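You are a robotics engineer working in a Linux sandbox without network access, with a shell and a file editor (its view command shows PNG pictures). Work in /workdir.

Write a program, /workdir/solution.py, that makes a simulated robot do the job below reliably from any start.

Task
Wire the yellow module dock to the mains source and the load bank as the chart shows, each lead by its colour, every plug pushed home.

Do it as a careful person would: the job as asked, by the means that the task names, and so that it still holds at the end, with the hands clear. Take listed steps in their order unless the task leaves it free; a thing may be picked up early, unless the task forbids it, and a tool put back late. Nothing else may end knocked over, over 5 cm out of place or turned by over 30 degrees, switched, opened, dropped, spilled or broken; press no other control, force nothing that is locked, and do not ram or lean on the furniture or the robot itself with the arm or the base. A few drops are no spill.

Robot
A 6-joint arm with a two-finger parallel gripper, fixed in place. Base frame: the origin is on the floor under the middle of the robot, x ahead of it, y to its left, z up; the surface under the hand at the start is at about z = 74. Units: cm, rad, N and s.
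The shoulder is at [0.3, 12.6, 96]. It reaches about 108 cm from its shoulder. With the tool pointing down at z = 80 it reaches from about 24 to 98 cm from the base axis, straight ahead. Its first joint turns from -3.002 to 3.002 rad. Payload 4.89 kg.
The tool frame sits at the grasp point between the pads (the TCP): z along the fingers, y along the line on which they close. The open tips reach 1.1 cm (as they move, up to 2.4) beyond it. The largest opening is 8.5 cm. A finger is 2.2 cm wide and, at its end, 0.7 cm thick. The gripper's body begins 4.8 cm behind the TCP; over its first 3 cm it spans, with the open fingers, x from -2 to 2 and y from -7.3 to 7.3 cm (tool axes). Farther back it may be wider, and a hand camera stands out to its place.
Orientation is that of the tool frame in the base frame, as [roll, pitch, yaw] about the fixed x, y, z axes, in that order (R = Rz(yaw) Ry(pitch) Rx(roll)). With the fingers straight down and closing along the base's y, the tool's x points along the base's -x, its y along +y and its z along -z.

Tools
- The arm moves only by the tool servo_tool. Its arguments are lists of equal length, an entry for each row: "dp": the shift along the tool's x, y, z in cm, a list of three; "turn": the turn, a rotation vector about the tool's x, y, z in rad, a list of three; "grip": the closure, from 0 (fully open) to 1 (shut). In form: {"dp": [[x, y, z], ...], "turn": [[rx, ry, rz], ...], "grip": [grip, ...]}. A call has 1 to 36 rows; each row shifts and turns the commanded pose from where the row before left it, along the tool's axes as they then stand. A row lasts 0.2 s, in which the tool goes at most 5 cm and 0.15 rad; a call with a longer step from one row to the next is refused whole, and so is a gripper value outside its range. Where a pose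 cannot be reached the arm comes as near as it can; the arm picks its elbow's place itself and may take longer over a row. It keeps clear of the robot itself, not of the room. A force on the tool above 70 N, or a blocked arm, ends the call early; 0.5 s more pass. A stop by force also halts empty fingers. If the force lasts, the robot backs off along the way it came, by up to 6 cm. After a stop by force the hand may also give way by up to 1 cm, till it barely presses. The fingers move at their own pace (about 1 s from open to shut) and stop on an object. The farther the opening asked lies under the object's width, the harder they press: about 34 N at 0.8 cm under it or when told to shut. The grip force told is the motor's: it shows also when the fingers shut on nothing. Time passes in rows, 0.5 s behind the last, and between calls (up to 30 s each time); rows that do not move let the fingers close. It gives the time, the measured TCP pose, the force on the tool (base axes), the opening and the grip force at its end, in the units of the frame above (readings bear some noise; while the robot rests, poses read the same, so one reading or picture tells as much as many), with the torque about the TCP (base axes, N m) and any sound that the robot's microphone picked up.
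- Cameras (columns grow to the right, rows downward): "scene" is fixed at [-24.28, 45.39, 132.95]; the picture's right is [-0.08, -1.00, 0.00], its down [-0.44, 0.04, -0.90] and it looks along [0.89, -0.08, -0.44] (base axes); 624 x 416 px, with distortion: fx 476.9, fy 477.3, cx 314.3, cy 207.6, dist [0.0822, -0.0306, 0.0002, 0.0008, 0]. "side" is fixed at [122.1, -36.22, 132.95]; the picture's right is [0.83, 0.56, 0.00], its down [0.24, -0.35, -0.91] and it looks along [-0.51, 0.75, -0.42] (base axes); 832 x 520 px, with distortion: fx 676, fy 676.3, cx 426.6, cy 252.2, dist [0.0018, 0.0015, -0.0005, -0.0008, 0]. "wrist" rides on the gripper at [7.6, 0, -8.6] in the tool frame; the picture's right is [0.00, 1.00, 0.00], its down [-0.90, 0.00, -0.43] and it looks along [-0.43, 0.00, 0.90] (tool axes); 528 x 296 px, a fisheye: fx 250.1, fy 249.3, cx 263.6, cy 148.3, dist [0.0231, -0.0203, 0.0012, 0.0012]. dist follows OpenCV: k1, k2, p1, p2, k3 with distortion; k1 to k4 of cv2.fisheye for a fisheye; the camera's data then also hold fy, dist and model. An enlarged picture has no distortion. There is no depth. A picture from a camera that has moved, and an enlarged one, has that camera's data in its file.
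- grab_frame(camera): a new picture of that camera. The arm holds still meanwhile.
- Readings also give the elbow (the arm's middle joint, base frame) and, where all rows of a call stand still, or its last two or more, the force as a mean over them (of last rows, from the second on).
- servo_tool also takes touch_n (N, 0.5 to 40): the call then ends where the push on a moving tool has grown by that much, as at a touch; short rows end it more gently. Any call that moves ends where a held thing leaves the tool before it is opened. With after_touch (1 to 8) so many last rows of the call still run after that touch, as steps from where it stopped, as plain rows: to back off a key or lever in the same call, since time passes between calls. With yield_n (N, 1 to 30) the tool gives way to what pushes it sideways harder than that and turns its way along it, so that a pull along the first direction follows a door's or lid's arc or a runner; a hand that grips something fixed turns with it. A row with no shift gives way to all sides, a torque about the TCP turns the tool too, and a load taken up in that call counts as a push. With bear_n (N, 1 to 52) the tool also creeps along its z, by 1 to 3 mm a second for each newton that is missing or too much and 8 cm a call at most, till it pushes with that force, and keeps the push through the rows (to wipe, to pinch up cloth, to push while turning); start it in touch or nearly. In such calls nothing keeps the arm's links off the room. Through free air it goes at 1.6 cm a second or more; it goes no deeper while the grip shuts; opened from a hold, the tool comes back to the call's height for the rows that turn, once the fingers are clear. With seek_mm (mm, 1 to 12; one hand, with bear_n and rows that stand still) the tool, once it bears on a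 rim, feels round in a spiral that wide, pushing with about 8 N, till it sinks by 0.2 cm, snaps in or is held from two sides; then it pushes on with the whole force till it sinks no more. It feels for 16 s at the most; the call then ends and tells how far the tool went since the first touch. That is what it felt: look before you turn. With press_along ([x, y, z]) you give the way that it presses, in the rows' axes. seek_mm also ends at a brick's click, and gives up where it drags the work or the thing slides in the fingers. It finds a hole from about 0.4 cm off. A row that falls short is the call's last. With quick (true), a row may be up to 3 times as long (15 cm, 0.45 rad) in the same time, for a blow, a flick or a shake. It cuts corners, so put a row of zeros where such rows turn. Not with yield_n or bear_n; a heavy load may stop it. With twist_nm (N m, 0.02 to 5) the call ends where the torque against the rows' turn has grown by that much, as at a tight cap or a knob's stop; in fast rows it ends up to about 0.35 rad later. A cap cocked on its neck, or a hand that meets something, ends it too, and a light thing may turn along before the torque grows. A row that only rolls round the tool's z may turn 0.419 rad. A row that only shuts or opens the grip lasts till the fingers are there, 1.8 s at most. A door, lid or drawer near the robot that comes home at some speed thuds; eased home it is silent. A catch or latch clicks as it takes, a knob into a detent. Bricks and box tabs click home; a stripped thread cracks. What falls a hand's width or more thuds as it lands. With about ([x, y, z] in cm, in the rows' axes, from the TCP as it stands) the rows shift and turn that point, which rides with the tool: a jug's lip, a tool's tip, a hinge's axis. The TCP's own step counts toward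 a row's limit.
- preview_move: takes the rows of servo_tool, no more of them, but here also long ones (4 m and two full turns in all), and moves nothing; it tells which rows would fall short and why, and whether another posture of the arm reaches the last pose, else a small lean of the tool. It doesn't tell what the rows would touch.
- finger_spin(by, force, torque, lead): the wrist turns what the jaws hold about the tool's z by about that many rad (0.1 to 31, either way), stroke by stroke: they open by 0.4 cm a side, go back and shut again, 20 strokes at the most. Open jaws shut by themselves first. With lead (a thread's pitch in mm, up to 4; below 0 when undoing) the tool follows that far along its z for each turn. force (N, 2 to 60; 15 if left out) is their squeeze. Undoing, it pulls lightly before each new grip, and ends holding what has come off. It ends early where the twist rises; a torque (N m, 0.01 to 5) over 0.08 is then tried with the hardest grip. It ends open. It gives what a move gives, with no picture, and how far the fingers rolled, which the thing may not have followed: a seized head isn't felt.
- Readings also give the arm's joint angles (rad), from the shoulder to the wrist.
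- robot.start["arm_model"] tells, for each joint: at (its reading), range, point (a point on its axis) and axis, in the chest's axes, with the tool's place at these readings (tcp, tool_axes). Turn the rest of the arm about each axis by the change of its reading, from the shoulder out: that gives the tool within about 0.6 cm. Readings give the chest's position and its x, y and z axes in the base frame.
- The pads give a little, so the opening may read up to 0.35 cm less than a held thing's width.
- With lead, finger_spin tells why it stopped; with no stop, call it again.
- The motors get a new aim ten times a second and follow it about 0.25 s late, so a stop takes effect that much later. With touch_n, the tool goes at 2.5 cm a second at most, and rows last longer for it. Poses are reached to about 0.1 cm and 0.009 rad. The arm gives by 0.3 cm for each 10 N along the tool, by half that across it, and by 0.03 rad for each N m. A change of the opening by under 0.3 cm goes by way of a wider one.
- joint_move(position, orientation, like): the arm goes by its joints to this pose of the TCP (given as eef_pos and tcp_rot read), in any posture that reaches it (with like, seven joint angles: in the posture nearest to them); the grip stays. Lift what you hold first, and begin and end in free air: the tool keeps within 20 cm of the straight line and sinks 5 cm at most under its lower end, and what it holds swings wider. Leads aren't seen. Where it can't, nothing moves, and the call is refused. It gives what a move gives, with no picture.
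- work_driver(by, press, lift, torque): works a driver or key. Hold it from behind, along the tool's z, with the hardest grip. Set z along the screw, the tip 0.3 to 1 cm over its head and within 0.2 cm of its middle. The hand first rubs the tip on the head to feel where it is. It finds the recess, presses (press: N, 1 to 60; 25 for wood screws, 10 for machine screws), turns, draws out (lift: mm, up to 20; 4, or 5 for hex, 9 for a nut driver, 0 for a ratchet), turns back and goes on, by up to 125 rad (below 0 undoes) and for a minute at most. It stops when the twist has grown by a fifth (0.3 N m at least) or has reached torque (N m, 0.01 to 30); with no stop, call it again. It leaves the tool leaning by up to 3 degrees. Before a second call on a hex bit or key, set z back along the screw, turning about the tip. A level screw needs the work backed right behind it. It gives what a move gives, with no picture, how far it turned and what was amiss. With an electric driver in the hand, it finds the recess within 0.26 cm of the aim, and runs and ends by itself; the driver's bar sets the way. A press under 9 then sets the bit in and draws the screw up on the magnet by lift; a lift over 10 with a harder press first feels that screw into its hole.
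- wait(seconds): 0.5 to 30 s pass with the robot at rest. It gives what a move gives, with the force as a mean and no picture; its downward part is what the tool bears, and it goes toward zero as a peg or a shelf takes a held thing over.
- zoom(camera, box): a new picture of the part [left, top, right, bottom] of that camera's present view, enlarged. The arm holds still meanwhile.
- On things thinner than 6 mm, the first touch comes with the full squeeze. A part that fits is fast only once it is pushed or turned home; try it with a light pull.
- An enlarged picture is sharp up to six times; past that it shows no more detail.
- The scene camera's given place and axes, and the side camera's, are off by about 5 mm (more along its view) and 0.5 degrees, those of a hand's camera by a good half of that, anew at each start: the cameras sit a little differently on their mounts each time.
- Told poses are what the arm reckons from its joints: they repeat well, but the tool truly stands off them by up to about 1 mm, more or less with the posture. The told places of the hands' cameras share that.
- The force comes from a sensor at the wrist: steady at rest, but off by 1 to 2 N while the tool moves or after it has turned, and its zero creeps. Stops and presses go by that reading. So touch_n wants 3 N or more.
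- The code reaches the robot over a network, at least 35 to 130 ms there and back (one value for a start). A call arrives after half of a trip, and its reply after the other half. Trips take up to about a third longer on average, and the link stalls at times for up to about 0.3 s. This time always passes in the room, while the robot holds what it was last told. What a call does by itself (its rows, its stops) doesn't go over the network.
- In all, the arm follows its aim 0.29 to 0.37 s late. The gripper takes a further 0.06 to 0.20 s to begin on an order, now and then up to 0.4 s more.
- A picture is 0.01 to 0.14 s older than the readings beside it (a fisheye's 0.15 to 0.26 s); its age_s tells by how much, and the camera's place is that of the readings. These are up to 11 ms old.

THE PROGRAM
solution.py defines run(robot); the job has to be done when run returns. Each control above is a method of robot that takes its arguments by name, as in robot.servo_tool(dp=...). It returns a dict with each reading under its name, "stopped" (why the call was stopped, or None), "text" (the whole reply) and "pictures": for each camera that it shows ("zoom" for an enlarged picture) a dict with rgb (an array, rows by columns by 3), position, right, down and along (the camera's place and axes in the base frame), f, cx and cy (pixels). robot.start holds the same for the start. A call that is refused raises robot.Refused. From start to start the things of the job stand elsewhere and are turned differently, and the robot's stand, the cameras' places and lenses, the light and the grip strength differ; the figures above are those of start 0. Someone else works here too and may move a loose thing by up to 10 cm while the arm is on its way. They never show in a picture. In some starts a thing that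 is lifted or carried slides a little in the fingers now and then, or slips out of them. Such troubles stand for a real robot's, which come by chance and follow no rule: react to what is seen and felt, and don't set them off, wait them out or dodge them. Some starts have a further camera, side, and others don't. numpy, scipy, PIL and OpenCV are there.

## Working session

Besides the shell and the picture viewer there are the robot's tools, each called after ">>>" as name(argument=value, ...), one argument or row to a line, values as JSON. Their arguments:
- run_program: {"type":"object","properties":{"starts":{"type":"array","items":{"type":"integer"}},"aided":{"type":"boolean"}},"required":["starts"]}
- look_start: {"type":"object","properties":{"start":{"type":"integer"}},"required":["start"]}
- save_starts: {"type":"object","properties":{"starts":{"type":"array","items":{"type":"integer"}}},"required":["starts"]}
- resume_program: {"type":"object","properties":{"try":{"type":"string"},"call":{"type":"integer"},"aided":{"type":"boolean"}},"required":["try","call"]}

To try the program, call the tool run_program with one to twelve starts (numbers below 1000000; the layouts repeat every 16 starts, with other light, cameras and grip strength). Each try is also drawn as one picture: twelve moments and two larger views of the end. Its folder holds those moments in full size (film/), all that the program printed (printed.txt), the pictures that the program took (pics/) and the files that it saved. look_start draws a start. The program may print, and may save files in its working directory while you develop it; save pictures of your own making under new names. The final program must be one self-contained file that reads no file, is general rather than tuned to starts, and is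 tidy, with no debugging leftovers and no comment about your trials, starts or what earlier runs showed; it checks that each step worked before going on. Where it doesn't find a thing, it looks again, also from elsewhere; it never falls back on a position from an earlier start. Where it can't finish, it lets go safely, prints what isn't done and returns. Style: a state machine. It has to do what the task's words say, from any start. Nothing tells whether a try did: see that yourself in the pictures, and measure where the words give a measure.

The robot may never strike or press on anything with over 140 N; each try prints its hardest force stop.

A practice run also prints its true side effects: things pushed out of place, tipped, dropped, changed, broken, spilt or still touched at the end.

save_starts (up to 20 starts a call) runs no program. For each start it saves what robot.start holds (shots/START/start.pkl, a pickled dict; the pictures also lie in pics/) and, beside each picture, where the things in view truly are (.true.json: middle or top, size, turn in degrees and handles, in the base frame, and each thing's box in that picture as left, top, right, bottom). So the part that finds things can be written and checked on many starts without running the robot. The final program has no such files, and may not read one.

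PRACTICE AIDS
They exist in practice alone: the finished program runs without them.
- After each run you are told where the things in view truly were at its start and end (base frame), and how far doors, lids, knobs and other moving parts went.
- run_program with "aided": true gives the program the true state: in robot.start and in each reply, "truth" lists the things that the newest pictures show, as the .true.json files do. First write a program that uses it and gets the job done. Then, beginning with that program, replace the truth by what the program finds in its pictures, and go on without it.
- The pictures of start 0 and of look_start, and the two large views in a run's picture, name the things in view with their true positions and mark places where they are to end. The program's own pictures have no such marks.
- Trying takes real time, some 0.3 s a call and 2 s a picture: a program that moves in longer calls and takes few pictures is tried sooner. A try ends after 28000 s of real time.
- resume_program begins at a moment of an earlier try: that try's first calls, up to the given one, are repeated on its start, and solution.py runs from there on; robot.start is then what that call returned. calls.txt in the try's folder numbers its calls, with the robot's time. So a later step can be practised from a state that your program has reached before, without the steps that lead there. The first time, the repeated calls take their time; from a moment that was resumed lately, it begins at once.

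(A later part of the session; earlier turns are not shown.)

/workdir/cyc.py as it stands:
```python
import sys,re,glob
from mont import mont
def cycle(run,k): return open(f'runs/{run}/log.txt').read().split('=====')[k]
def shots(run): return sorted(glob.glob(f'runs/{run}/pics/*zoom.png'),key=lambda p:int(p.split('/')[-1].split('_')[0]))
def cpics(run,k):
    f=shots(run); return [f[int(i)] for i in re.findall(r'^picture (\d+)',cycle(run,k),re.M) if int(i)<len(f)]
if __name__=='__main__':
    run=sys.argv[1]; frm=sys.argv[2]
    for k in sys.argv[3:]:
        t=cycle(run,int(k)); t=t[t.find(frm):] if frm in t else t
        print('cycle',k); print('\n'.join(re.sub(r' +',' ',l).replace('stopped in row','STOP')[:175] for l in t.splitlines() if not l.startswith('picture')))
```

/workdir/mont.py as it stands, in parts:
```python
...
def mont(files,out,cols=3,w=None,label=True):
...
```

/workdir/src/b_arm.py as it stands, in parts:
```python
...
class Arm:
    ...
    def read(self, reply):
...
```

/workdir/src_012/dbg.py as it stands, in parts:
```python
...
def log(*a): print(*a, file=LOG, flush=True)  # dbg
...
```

```bash
cd /workdir && python3 - <<'E'
from cyc import *
import re
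run='015_start7'
L=open(f'runs/{run}/log.txt').read().split('=====')
for k in range(1,len(L)):
    print(k,[re.sub(r' +',' ',l)[:90] for l in L[k].splitlines() if l.startswith(('plug','--','pushed','close'))][:12])
E
cat mont.py
```

```text
1 ["plug yellow [-4.8 -3.09 0.74] [ 0.94 -0.34 -0.01] fit 1.00 (2.66, 'plug') ['red'] 7.6", "plug yellow [-6.28 -7.12 0.66] [ 0.94 -0.34 0.02] fit 1.00 (1.26, 'firm') ['red', 'green']", "plug red [ -0.35 -19.85 0.7 ] [1. 0.07 0. ] fit 1.00 (0.0, 'firm') [] 12.0", "plug red [ -0.68 -15.56 0.71] [1. 0.08 0. ] fit 1.00 (0.0, 'firm') [] 10.7", "plug green [-10.65 -25.15 0.74] [ 0.99 -0.15 0. ] fit 1.00 (0.0, 'firm') [] 13.5", "plug green [-10.02 -20.87 0.72] [ 0.99 -0.15 0. ] fit 1.00 (0.0, 'firm') ['red'] 10.3", "-- INSPECT yellow ('source', 'U')", 'close [-6.19 -7.14 0.67] [ 0.94 -0.34 0.01] fit 1.00 firm [-1.13 0.06 0.01] o2.3 t0.00 c1.', "-- GRASP yellow ('source', 'U')", "-- CARRY yellow ('source', 'U')", "-- ENTER yellow ('source', 'U')", "-- PUSH yellow ('source', 'U')"]
2 ["plug yellow [-6.46 -7.86 0.72] [0.65 0.76 0. ] fit 1.00 (0.0, 'firm') ['red', 'green'] 3.4", "plug red [ -0.33 -19.84 0.7 ] [1. 0.07 0.01] fit 1.00 (0.0, 'firm') [] 12.0", "plug red [ -0.66 -15.56 0.7 ] [1. 0.07 0.01] fit 1.00 (0.0, 'firm') [] 10.7", "plug green [-10.64 -25.15 0.75] [ 0.99 -0.15 0.01] fit 1.00 (0.0, 'firm') [] 13.5", "plug green [-10. -20.87 0.72] [ 0.99 -0.15 0. ] fit 1.00 (0.0, 'firm') ['red'] 10.3", "-- INSPECT yellow ('dock', 'U')", 'close [-6.42 -7.87 0.77] [0.65 0.76 0.01] fit 1.00 firm [0.08 0. 0.21] o3.2 t0.00 c0.00 ', "-- GRASP yellow ('dock', 'U')", "-- CARRY yellow ('dock', 'U')", "-- ENTER yellow ('dock', 'U')", "-- PUSH yellow ('dock', 'U')", "pushed yellow ('dock', 'U') depth 1.89 proud -0.01 fit 0.80 snap"]
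3 ["plug red [ -0.32 -19.83 0.67] [1. 0.07 0.01] fit 1.00 (0.0, 'firm') [] 11.9", "plug red [ -0.65 -15.55 0.68] [1. 0.07 0.01] fit 1.00 (0.0, 'firm') [] 10.7", "plug green [-10.64 -25.14 0.73] [ 0.99 -0.15 0.01] fit 1.00 (0.0, 'firm') [] 13.5", "plug green [-10. -20.86 0.7 ] [ 0.99 -0.15 0.01] fit 1.00 (0.0, 'firm') ['red'] 10.3", "-- INSPECT green ('source', 'V')", 'close [-10.04 -20.88 0.78] [ 0.99 -0.15 0.01] fit 1.00 firm [-0.93 0. 0.21] o3.2 t0.00 c0.', "-- GRASP green ('source', 'V')", "-- CARRY green ('source', 'V')", "-- ENTER green ('source', 'V')", "-- PUSH green ('source', 'V')", "pushed green ('source', 'V') depth 2.00 proud 0.04 fit 1.00 snap"]
4 ["plug red [ -0.51 -12.91 0.89] [ 1. -0.03 0.07] fit 1.00 (0.0, 'firm') ['green'] 7.9", "plug red [ -4.29 -20.4 0.82] [ 0.47 -0.88 0.01] fit 1.00 (0.0, 'firm') ['green'] 10.1", "plug green [-11.28 -27.62 0.84] [ 0.95 -0.3 0. ] fit 1.00 (0.0, 'firm') [] 11.3", "-- INSPECT red ('source', 'W')", 'close [ -0.46 -12.88 0.84] [ 1. -0.03 0.07] fit 1.00 firm [-0.81 0. 0.27] o3.2 t0.00 c0.00', "-- GRASP red ('source', 'W')", "-- CARRY red ('source', 'W')", "-- ENTER red ('source', 'W')", "-- PUSH red ('source', 'W')", "pushed red ('source', 'W') depth 1.90 proud -0.00 fit 1.00 snap"]
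5 ["plug red [ -2.55 -27.74 0.69] [ 1. -0.09 0.01] fit 1.00 (0.0, 'firm') [] 11.3", "plug green [-11.27 -27.59 0.69] [ 0.96 -0.29 0.01] fit 1.00 (0.0, 'firm') [] 11.3", "-- INSPECT green ('dock', 'V')", 'close [-11.36 -27.58 0.75] [ 0.96 -0.29 0.01] fit 1.00 firm [-1.08 0. 0.21] o3.2 t0.00 c0.', "-- GRASP green ('dock', 'V')", "-- CARRY green ('dock', 'V')", "-- ENTER green ('dock', 'V')", "-- PUSH green ('dock', 'V')", "pushed green ('dock', 'V') depth 2.08 proud -0.03 fit 1.00 snap"]
6 []
7 ["plug brown [14.48 -4.18 0.68] [-0.83 0.55 -0.01] fit 1.00 (0.04, 'firm') ['blue'] 5.3", "plug brown [12.27 -8.49 0.7 ] [-0.92 0.4 0. ] fit 1.00 (0.0, 'firm') ['blue'] 6.6", "plug blue [ 15.53 -23.99 0.75] [-0.93 -0.38 0.01] fit 1.00 (0.0, 'firm') [] 13.2", "plug blue [ 13.6 -20.11 0.75] [-0.91 -0.42 0.01] fit 1.00 (0.0, 'firm') ['brown'] 10.0", "-- INSPECT brown ('load', '+')", 'close [14.51 -4.18 0.71] [-0.84 0.55 0.01] fit 1.00 firm [1.78 0. 0.31] o3.2 t0.00 c0.04 ', "-- GRASP brown ('load', '+')", "-- CARRY brown ('load', '+')", "-- ENTER brown ('load', '+')", "-- PUSH brown ('load', '+')", "pushed brown ('load', '+') depth 1.29 proud 0.65 fit 1.00 ", "-- REGRIP brown ('load', '+')"]
8 ["plug brown [11.88 -8.82 0.76] [-0.82 0.57 -0. ] fit 1.00 (0.0, 'firm') ['blue'] 3.6", "plug blue [ 15.57 -24.13 0.78] [-0.93 -0.37 0.01] fit 1.00 (0.0, 'firm') [] 13.2", "plug blue [ 13.6 -20.19 0.78] [-0.9 -0.44 0.01] fit 1.00 (0.0, 'firm') ['brown'] 10.1", "-- INSPECT blue ('load', '-')", 'close [ 13.56 -20.19 0.82] [-0.9 -0.43 0. ] fit 1.00 firm [2.81 0. 0.2 ] o3.2 t0.00 c0.00 ', "-- GRASP blue ('load', '-')", "-- CARRY blue ('load', '-')", "-- ENTER blue ('load', '-')", "-- PUSH blue ('load', '-')", "pushed blue ('load', '-') depth 1.88 proud -0.00 fit 1.00 snap"]
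9 ["plug brown [12.78 -6.54 0.74] [-0.95 0.31 0.01] fit 1.00 (0.26, 'firm') ['blue'] 3.2", "plug blue [ 14.82 -24.7 0.75] [-1. -0.05 0.01] fit 1.00 (0.0, 'firm') [] 10.4", "-- INSPECT brown ('dock', '+')", 'close [12.77 -6.47 0.7 ] [-0.95 0.3 0.02] fit 0.98 firm [1.75 0.01 0.22] o4.0 t-0.30 c0.46', "-- GRASP brown ('dock', '+')", "-- CARRY brown ('dock', '+')", "-- ENTER brown ('dock', '+')", "-- PUSH brown ('dock', '+')", "pushed brown ('dock', '+') depth 1.97 proud -0.00 fit 1.00 snap"]
10 []
11 []
12 []
13 []
14 []
15 []
16 []
17 ["-- CHECK brown ('dock', '+')"]
import sys,numpy as np,cv2
from PIL import Image
def mont(files,out,cols=3,w=None,label=True):
    ims=[]
    for f in files:
        i=np.array(Image.open(f).convert('RGB')) if isinstance(f,str) else f.copy()
        if w: i=cv2.resize(i,(w,int(i.shape[0]*w/i.shape[1])),interpolation=cv2.INTER_AREA)
        if label and isinstance(f,str): cv2.putText(i,f.split('/')[-1][:-4],(3,14),0,0.45,(255,0,255),1)
        ims.append(i)
    H=max(i.shape[0] for i in ims);W=max(i.shape[1] for i in ims)
    rows=(len(ims)+cols-1)//cols
    o=np.zeros((rows*H,cols*W,3),np.uint8)
    for k,i in enumerate(ims): o[k//cols*H:k//cols*H+i.shape[0],k%cols*W:k%cols*W+i.shape[1]]=i
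    Image.fromarray(o).save(out)
if __name__=='__main__':
    mont(sys.argv[4:],sys.argv[1],int(sys.argv[2]),int(sys.argv[3]) or None)
```

View /workdir/runs/015_start7/film.png

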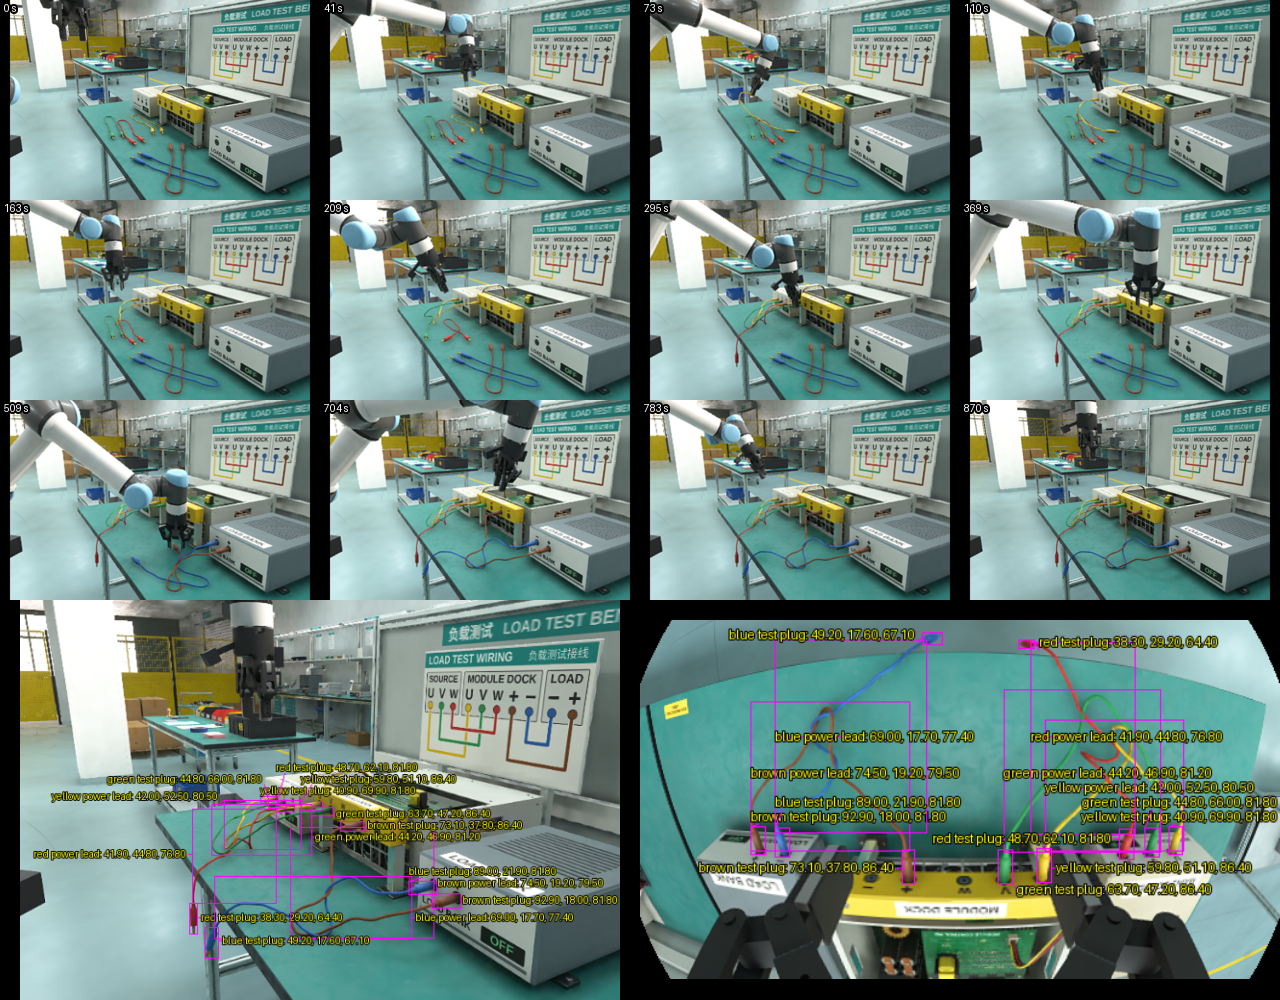

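```bash
cd /workdir && python3 - <<'E'
from cyc import *
run='015_start7'
f=[cpics(run,k)[1] for k in (3,4,5,6,8,9,10)]+[cpics(run,6)[10],cpics(run,10)[10]]
mont(f,'pics/m.png',3,620)
E
python3 cyc.py 015_start7 "close" 5 9 | head -40
```

```text
cycle 5
close [-11.36 -27.58 0.75] [ 0.96 -0.29 0.01] fit 1.00 firm [-1.08 0. 0.21] o3.2 t0.00 c0.00 
-- GRASP green ('dock', 'V')
move 273.9 [39.6 36.3 96.22] [-1.08 0. 0.21] err [ 0.06 -0. 0.04] F [ 1.22 -0.34 -0.86] w 3.15 snap 
move 275.8 [40.77 34.12 84.48] [-1.08 0. 0.21] err [-0.03 0.01 -0. ] F [ 1.23 -0.42 -1.3 ] w 3.15 snap 
move 278.4 [41.15 33.4 80.57] [-1.08 0. 0.21] err [-0.02 0.01 -0.08] F [0.37 0. 0.12] w 3.15 snap 
hover [ 0.07 -0. -0. ] 0.00 fit 1.00
move 280.2 [41.4 32.93 78.41] [-1.08 0. 0.21] err [-0. -0.02 0.09] F [-0.2 0.3 -0.1] w 3.15 snap 
move 282.2 [41.58 32.6 76.65] [-1.08 0. 0.21] err [ 0. 0.05 -0.07] F [ 0.24 -0.1 -0.12] w 3.15 snap 
move 283.9 [41.58 32.65 76.58] [-1.07 -0. 0.21] err [0.01 0.01 0.04] F [0.43 0.04 0.68] w 1.5 snap 
-- CARRY green ('dock', 'V')
move 290.7 [53.8 37.11 93.18] [ 0.79 0. -0.25] err [ 0.03 -0.04 -0.01] F [-1.29 -0.01 -0.04] w 1.47 snap 
held [0.55 0. 0. 0.2 0. ] -> [ 0.41 -0.06 0.01 0.17 -0. ] fit 0.95
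-- ENTER green ('dock', 'V')
move 292.6 [59.3 42.75 89.28] [0.79 0. 0.17] err [-0.03 -0.04 0. ] F [-1.1 -0.1 0.4] w 1.47 snap 
move 294.6 [60.92 44.39 88.28] [0.79 0. 0.17] err [ 0.02 0.05 -0.04] F [-0.13 0.31 -0.23] w 1.47 snap 
move 295.8 [61.06 44.53 88.28] [0.79 0. 0.17] err [-0.03 -0.07 0.06] F [-0.32 0.07 -0.44] w 1.47 snap 
move 298.5 [62.26 45.74 88.28] [0.79 0. 0.17] err [ 0.04 -0.02 -0.01] F [-1.9 -2.2 1.1] w 1.47 snap 
poke (0, 0) depth 1.21
-- PUSH green ('dock', 'V')
move 301.1 [63.35 46.78 88.27] [0.79 0. 0.17] err [-0.42 -0.44 -0.03] F [-15.51 -13.86 2.34] w 1.47 snap 
move 302.7 [62.65 46.06 88.24] [0.79 0. 0.17] err [0.39 0.46 0.01] F [ 0.24 0.09 -0.26] w 2.97 snap 
move 304.2 [62.69 46.16 94.25] [0.79 0. 0.17] err [ 0.01 0.04 -0.01] F [-0.27 0.02 -0.31] w 2.97 snap 
pushed green ('dock', 'V') depth 2.08 proud -0.03 fit 1.00 snap
cycle 9
close [12.77 -6.47 0.7 ] [-0.95 0.3 0.02] fit 0.98 firm [1.75 0.01 0.22] o4.0 t-0.30 c0.46 
-- GRASP brown ('dock', '+')
move 500.9 [75.42 24.3 96.2 ] [1.75 0.01 0.22] err [-0.04 -0.02 0.1 ] F [-0.33 0.48 0.21] w 3.95 snap 
move 502.8 [74.89 26.85 84.48] [1.75 0.01 0.22] err [ 0.02 0.09 -0.04] F [0.09 0.42 0.17] w 3.95 snap 
move 505.4 [74.71 27.7 80.58] [1.75 0.01 0.22] err [-0.03 0. 0. ] F [-0.16 0.01 0.08] w 3.95 snap 
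hover [-0. 0.02 0. ] 0.00 fit 1.00
move 507.2 [74.59 28.15 78.43] [1.75 0.01 0.22] err [-0.04 -0.05 -0.04] F [ 0. 0.2 -0.2] w 3.95 snap 
move 509.2 [74.51 28.54 76.67] [1.75 0.01 0.22] err [0.03 0. 0.03] F [ 0. -0.16 0.23] w 3.95 snap 
move 511.1 [74.54 28.54 76.7 ] [1.75 0.01 0.22] err [ 0. -0.01 0.02] F [ 0.17 -0.08 0.64] w 1.44 snap 
-- CARRY brown ('dock', '+')
move 516.4 [62.99 27.49 93.54] [ 0.79 0. -0.25] err [-0.05 0.03 0.02] F [ 0.42 -0.47 -1.29] w 1.44 snap 
held [1. 0. 0. 0.2 0. ] -> [ 1.02 -0.05 0.01 0.19 -0.01] fit 0.95
-- ENTER brown ('dock', '+')
move 518.3 [68.28 32.91 89.44] [0.78 0. 0.19] err [-0.02 -0.03 0.03] F [-0.2 -0.2 -0.2] w 1.44 snap 
move 520.3 [69.9 34.55 88.44] [0.78 0. 0.19] err [ 0.02 0.05 -0.1 ] F [ 0.89 0.04 -0.21] w 1.44 snap 
```

View /workdir/pics/m.png

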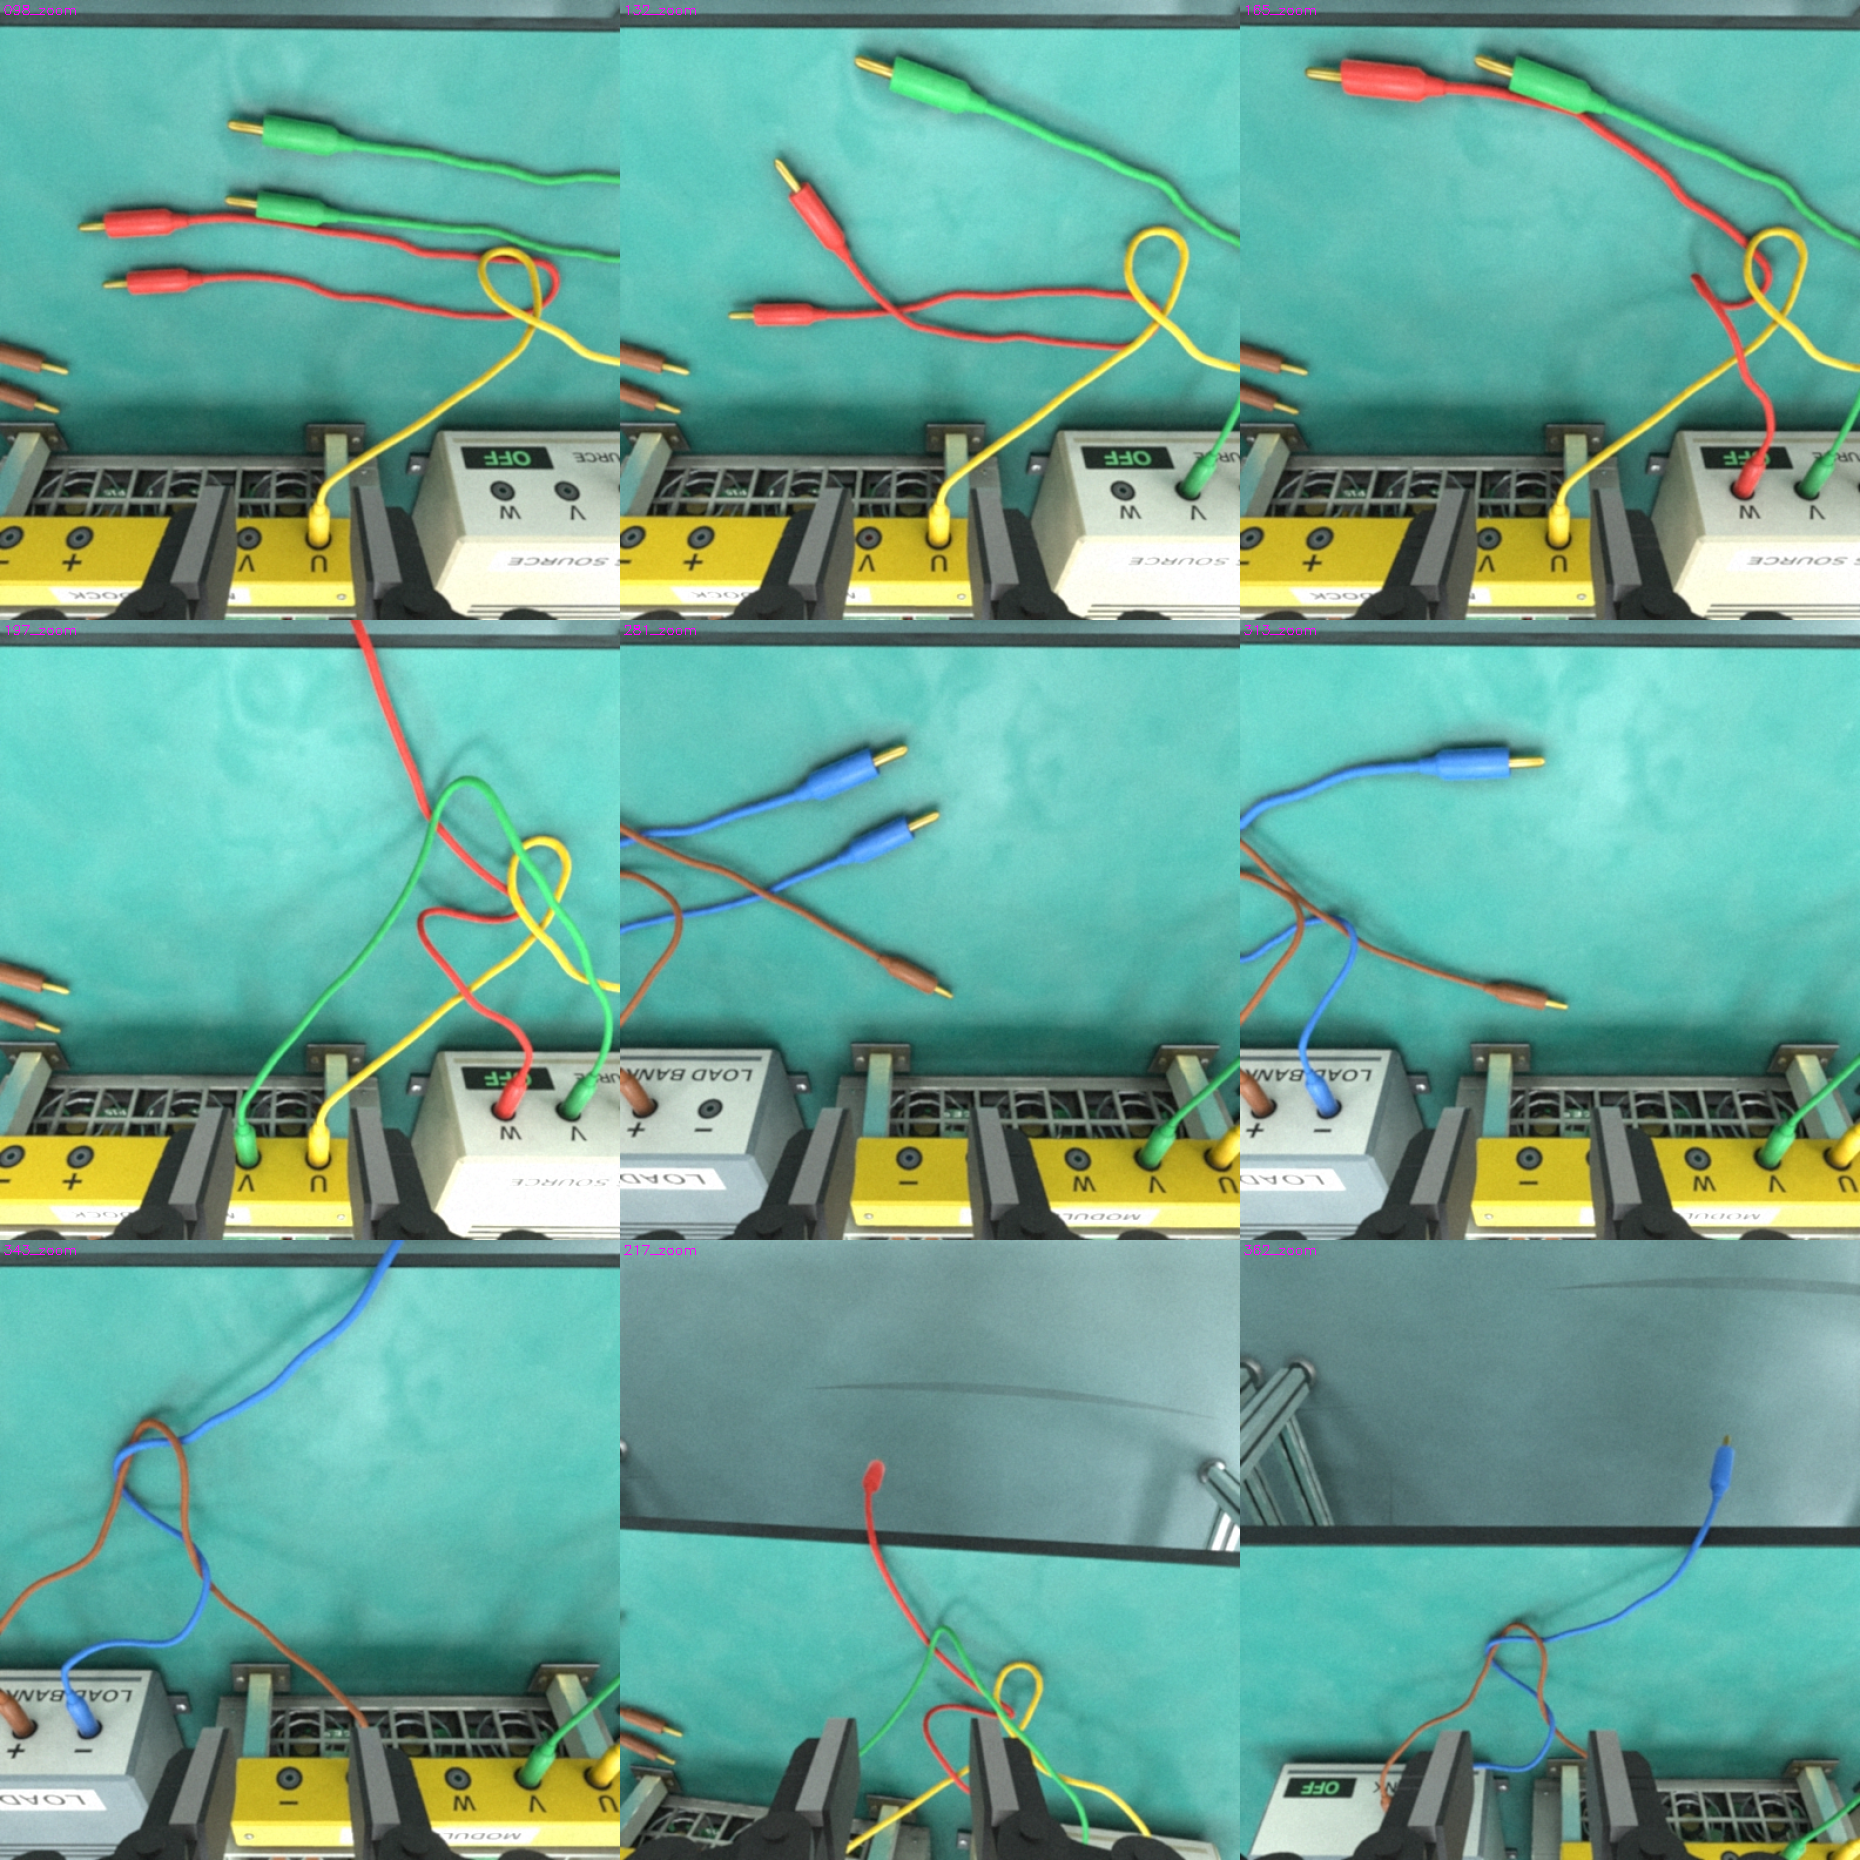

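```bash
cd /workdir && cat > ovw.py <<'E'
import sys,re
run=sys.argv[1]
L=open(f'runs/{run}/log.txt').read().split('=====')
for k in (map(int,sys.argv[2:]) if sys.argv[2:] else range(1,len(L))):
    t=L[k]
    sq=lambda l:re.sub(r'\s+',' ',l).replace("'",'').replace('[ ','[').replace(' ]',']')
    plugs=[re.sub(r'^plug (\w+) \[(\S+) (\S+) (\S+)\] \[(\S+) (\S+) \S+\] fit (\S+) (\(.*\)|None) (\[.*\]) .*',r'\1(\2,\3,\4|\5,\6|\7|\8\9)',sq(l)) for l in t.splitlines() if l.startswith('plug')]
    st=re.findall(r'^-- (\w+) (.*)',t,re.M)
    print(k,' '.join(plugs),'=>',sq(st[0][1]) if st else '','>'.join(s[0][:3] for s in st),[sq(l)[:90] for l in t.splitlines() if l.startswith(('close','place','tow'))])
E
python3 ovw.py 015_start22 1 2 3 4 5 6 7 8 9; python3 - <<'E'
from cyc import *
run='015_start22'
f=[cpics(run,k)[1] for k in range(1,9)]+[cpics(run,8)[10]]
mont(f,'pics/m.png',3,560)
E
```

```text
1 yellow(-0.3,-7.08,0.68|1.,0.07|1.00|(0.73, firm)[red, green]) yellow(-0.01,-11.37,0.69|1.,0.07|1.00|(0.0, firm)[red, green]) red(-13.26,-16.17,0.72|0.96,0.29|1.00|(0.0, firm)[yellow, green]) red(-13.84,-12.32,0.74|0.95,0.32|0.84|(0.0, firm)[yellow, green]) green(-2.34,-25.04,0.73|1.,-0.03|1.00|(0.0, firm)[]) green(-3.05,-20.75,0.74|1.,-0.04|1.00|(0.0, firm)[]) => yellow (source, U) INS>GRA>CAR>ENT>PUS ['close [-0.24 -7.09 0.74] [1. 0.06 0.01] fit 1.00 firm [-0.72 0.06 0.11] o2.3 t0.00 c0.56 ']
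2 yellow(-1.14,-14.36,0.66|1.,-0.03|1.00|(0.01, firm)[red, green]) red(-13.61,-13.42,0.71|0.98,0.21|0.96|(0.27, firm)[yellow, green]) red(-13.21,-16.36,0.73|0.96,0.29|0.95|(0.1, firm)[yellow, green]) green(-2.34,-25.08,0.7|1.,-0.03|1.00|(0.0, firm)[]) green(-3.05,-20.78,0.71|1.,-0.04|1.00|(0.0, firm)[]) => red (source, W) INS>GRA>CAR>ENT>PUS ['close [-13.61 -13.39 0.79] [0.98 0.21 -0.] fit 0.99 firm [-0.57 -0.06 0.2] o2.3 t0.00 c1.8']
3 yellow(-6.82,-18.38,0.74|0.96,0.28|0.98|(0.27, firm)[red]) red(-13.15,-16.35,0.78|0.96,0.28|1.00|(0.0, firm)[yellow, green]) green(-2.35,-25.03,0.77|1.,-0.03|1.00|(0.0, firm)[]) green(-3.03,-20.71,0.78|1.,-0.03|1.00|(0.04, firm)[]) => green (source, V) INS>GRA>CAR>ENT>PUS ['close [-2.99 -20.73 0.77] [1. -0.03 0.] fit 1.00 firm [-0.82 0.06 0.1] o3.2 t0.00 c0.42 wa']
4 yellow(-6.83,-18.31,0.61|0.96,0.28|1.00|(0.16, firm)[red]) red(-13.62,-16.41,0.67|0.93,0.36|1.00|(0.0, firm)[yellow, green]) green(-1.16,-26.7,0.66|1.,0.08|1.00|(0.0, firm)[]) => red (dock, W) INS>GRA>SET ['close [-13.62 -16.39 0.73] [0.93 0.36 0.01] fit 1.00 firm [-0.42 0. 0.21] o3.2 t0.00 c0.00', 'place [-15.88 -24.87 2.75] [0.48 0. 0.2] False']
5 yellow(-8.63,-25.46,0.95|0.99,0.04|0.98|(0.02, firm)[]) red(-13.01,-23.8,0.96|0.87,0.47|0.97|(0.16, firm)[]) green(-1.04,-27.38,0.76|0.99,-0.12|1.00|(0.01, firm)[]) => red (dock, W) INS>GRA>CAR>SET ['close [-13.02 -23.78 0.97] [0.87 0.47 -0.12] fit 0.93 firm [-0.27 -0.18 0.07] o2.3 t0.00 c', 'place [-13.1 -19.21 2.71] [0.33 0. 0.] True']
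6 red(-9.01,-11.51,0.73|1.,-0.02|1.00|(0.03, firm)[yellow, green]) green(-0.,-26.36,0.69|0.62,-0.78|1.00|(0.01, firm)[]) => red (dock, W) INS>GRA>CAR>ENT>PUS ['close [-8.99 -11.51 0.79] [1. -0.02 0.01] fit 1.00 firm [-0.81 0. 0.21] o3.2 t0.00 c0.03 ']
7 green(1.52,-25.2,0.72|0.86,-0.52|1.00|(0.01, firm)[]) => green (dock, V) INS>GRA>CAR>ENT>PUS ['close [1.52 -25.23 0.76] [0.85 -0.52 0.01] fit 1.00 firm [-1.33 0. 0.21] o3.2 t0.00 c0.01 ']
8  =>   []
9 brown(12.53,-9.51,0.79|-0.98,-0.17|0.98|(0.0, firm)[blue]) brown(11.79,-5.29,0.81|-0.99,-0.17|0.97|(1.41, firm)[blue]) blue(9.91,-24.81,0.76|-0.98,-0.21|1.00|(0.0, firm)[]) blue(9.,-20.61,0.76|-0.98,-0.21|1.00|(0.0, firm)[]) => brown (load, +) INS>GRA>CAR>ENT>PUS ['close [12.5 -9.51 0.8] [-0.98 -0.18 0.01] fit 0.98 firm [2.54 0. 0.21] o3.2 t0.00 c0.00 ']
```

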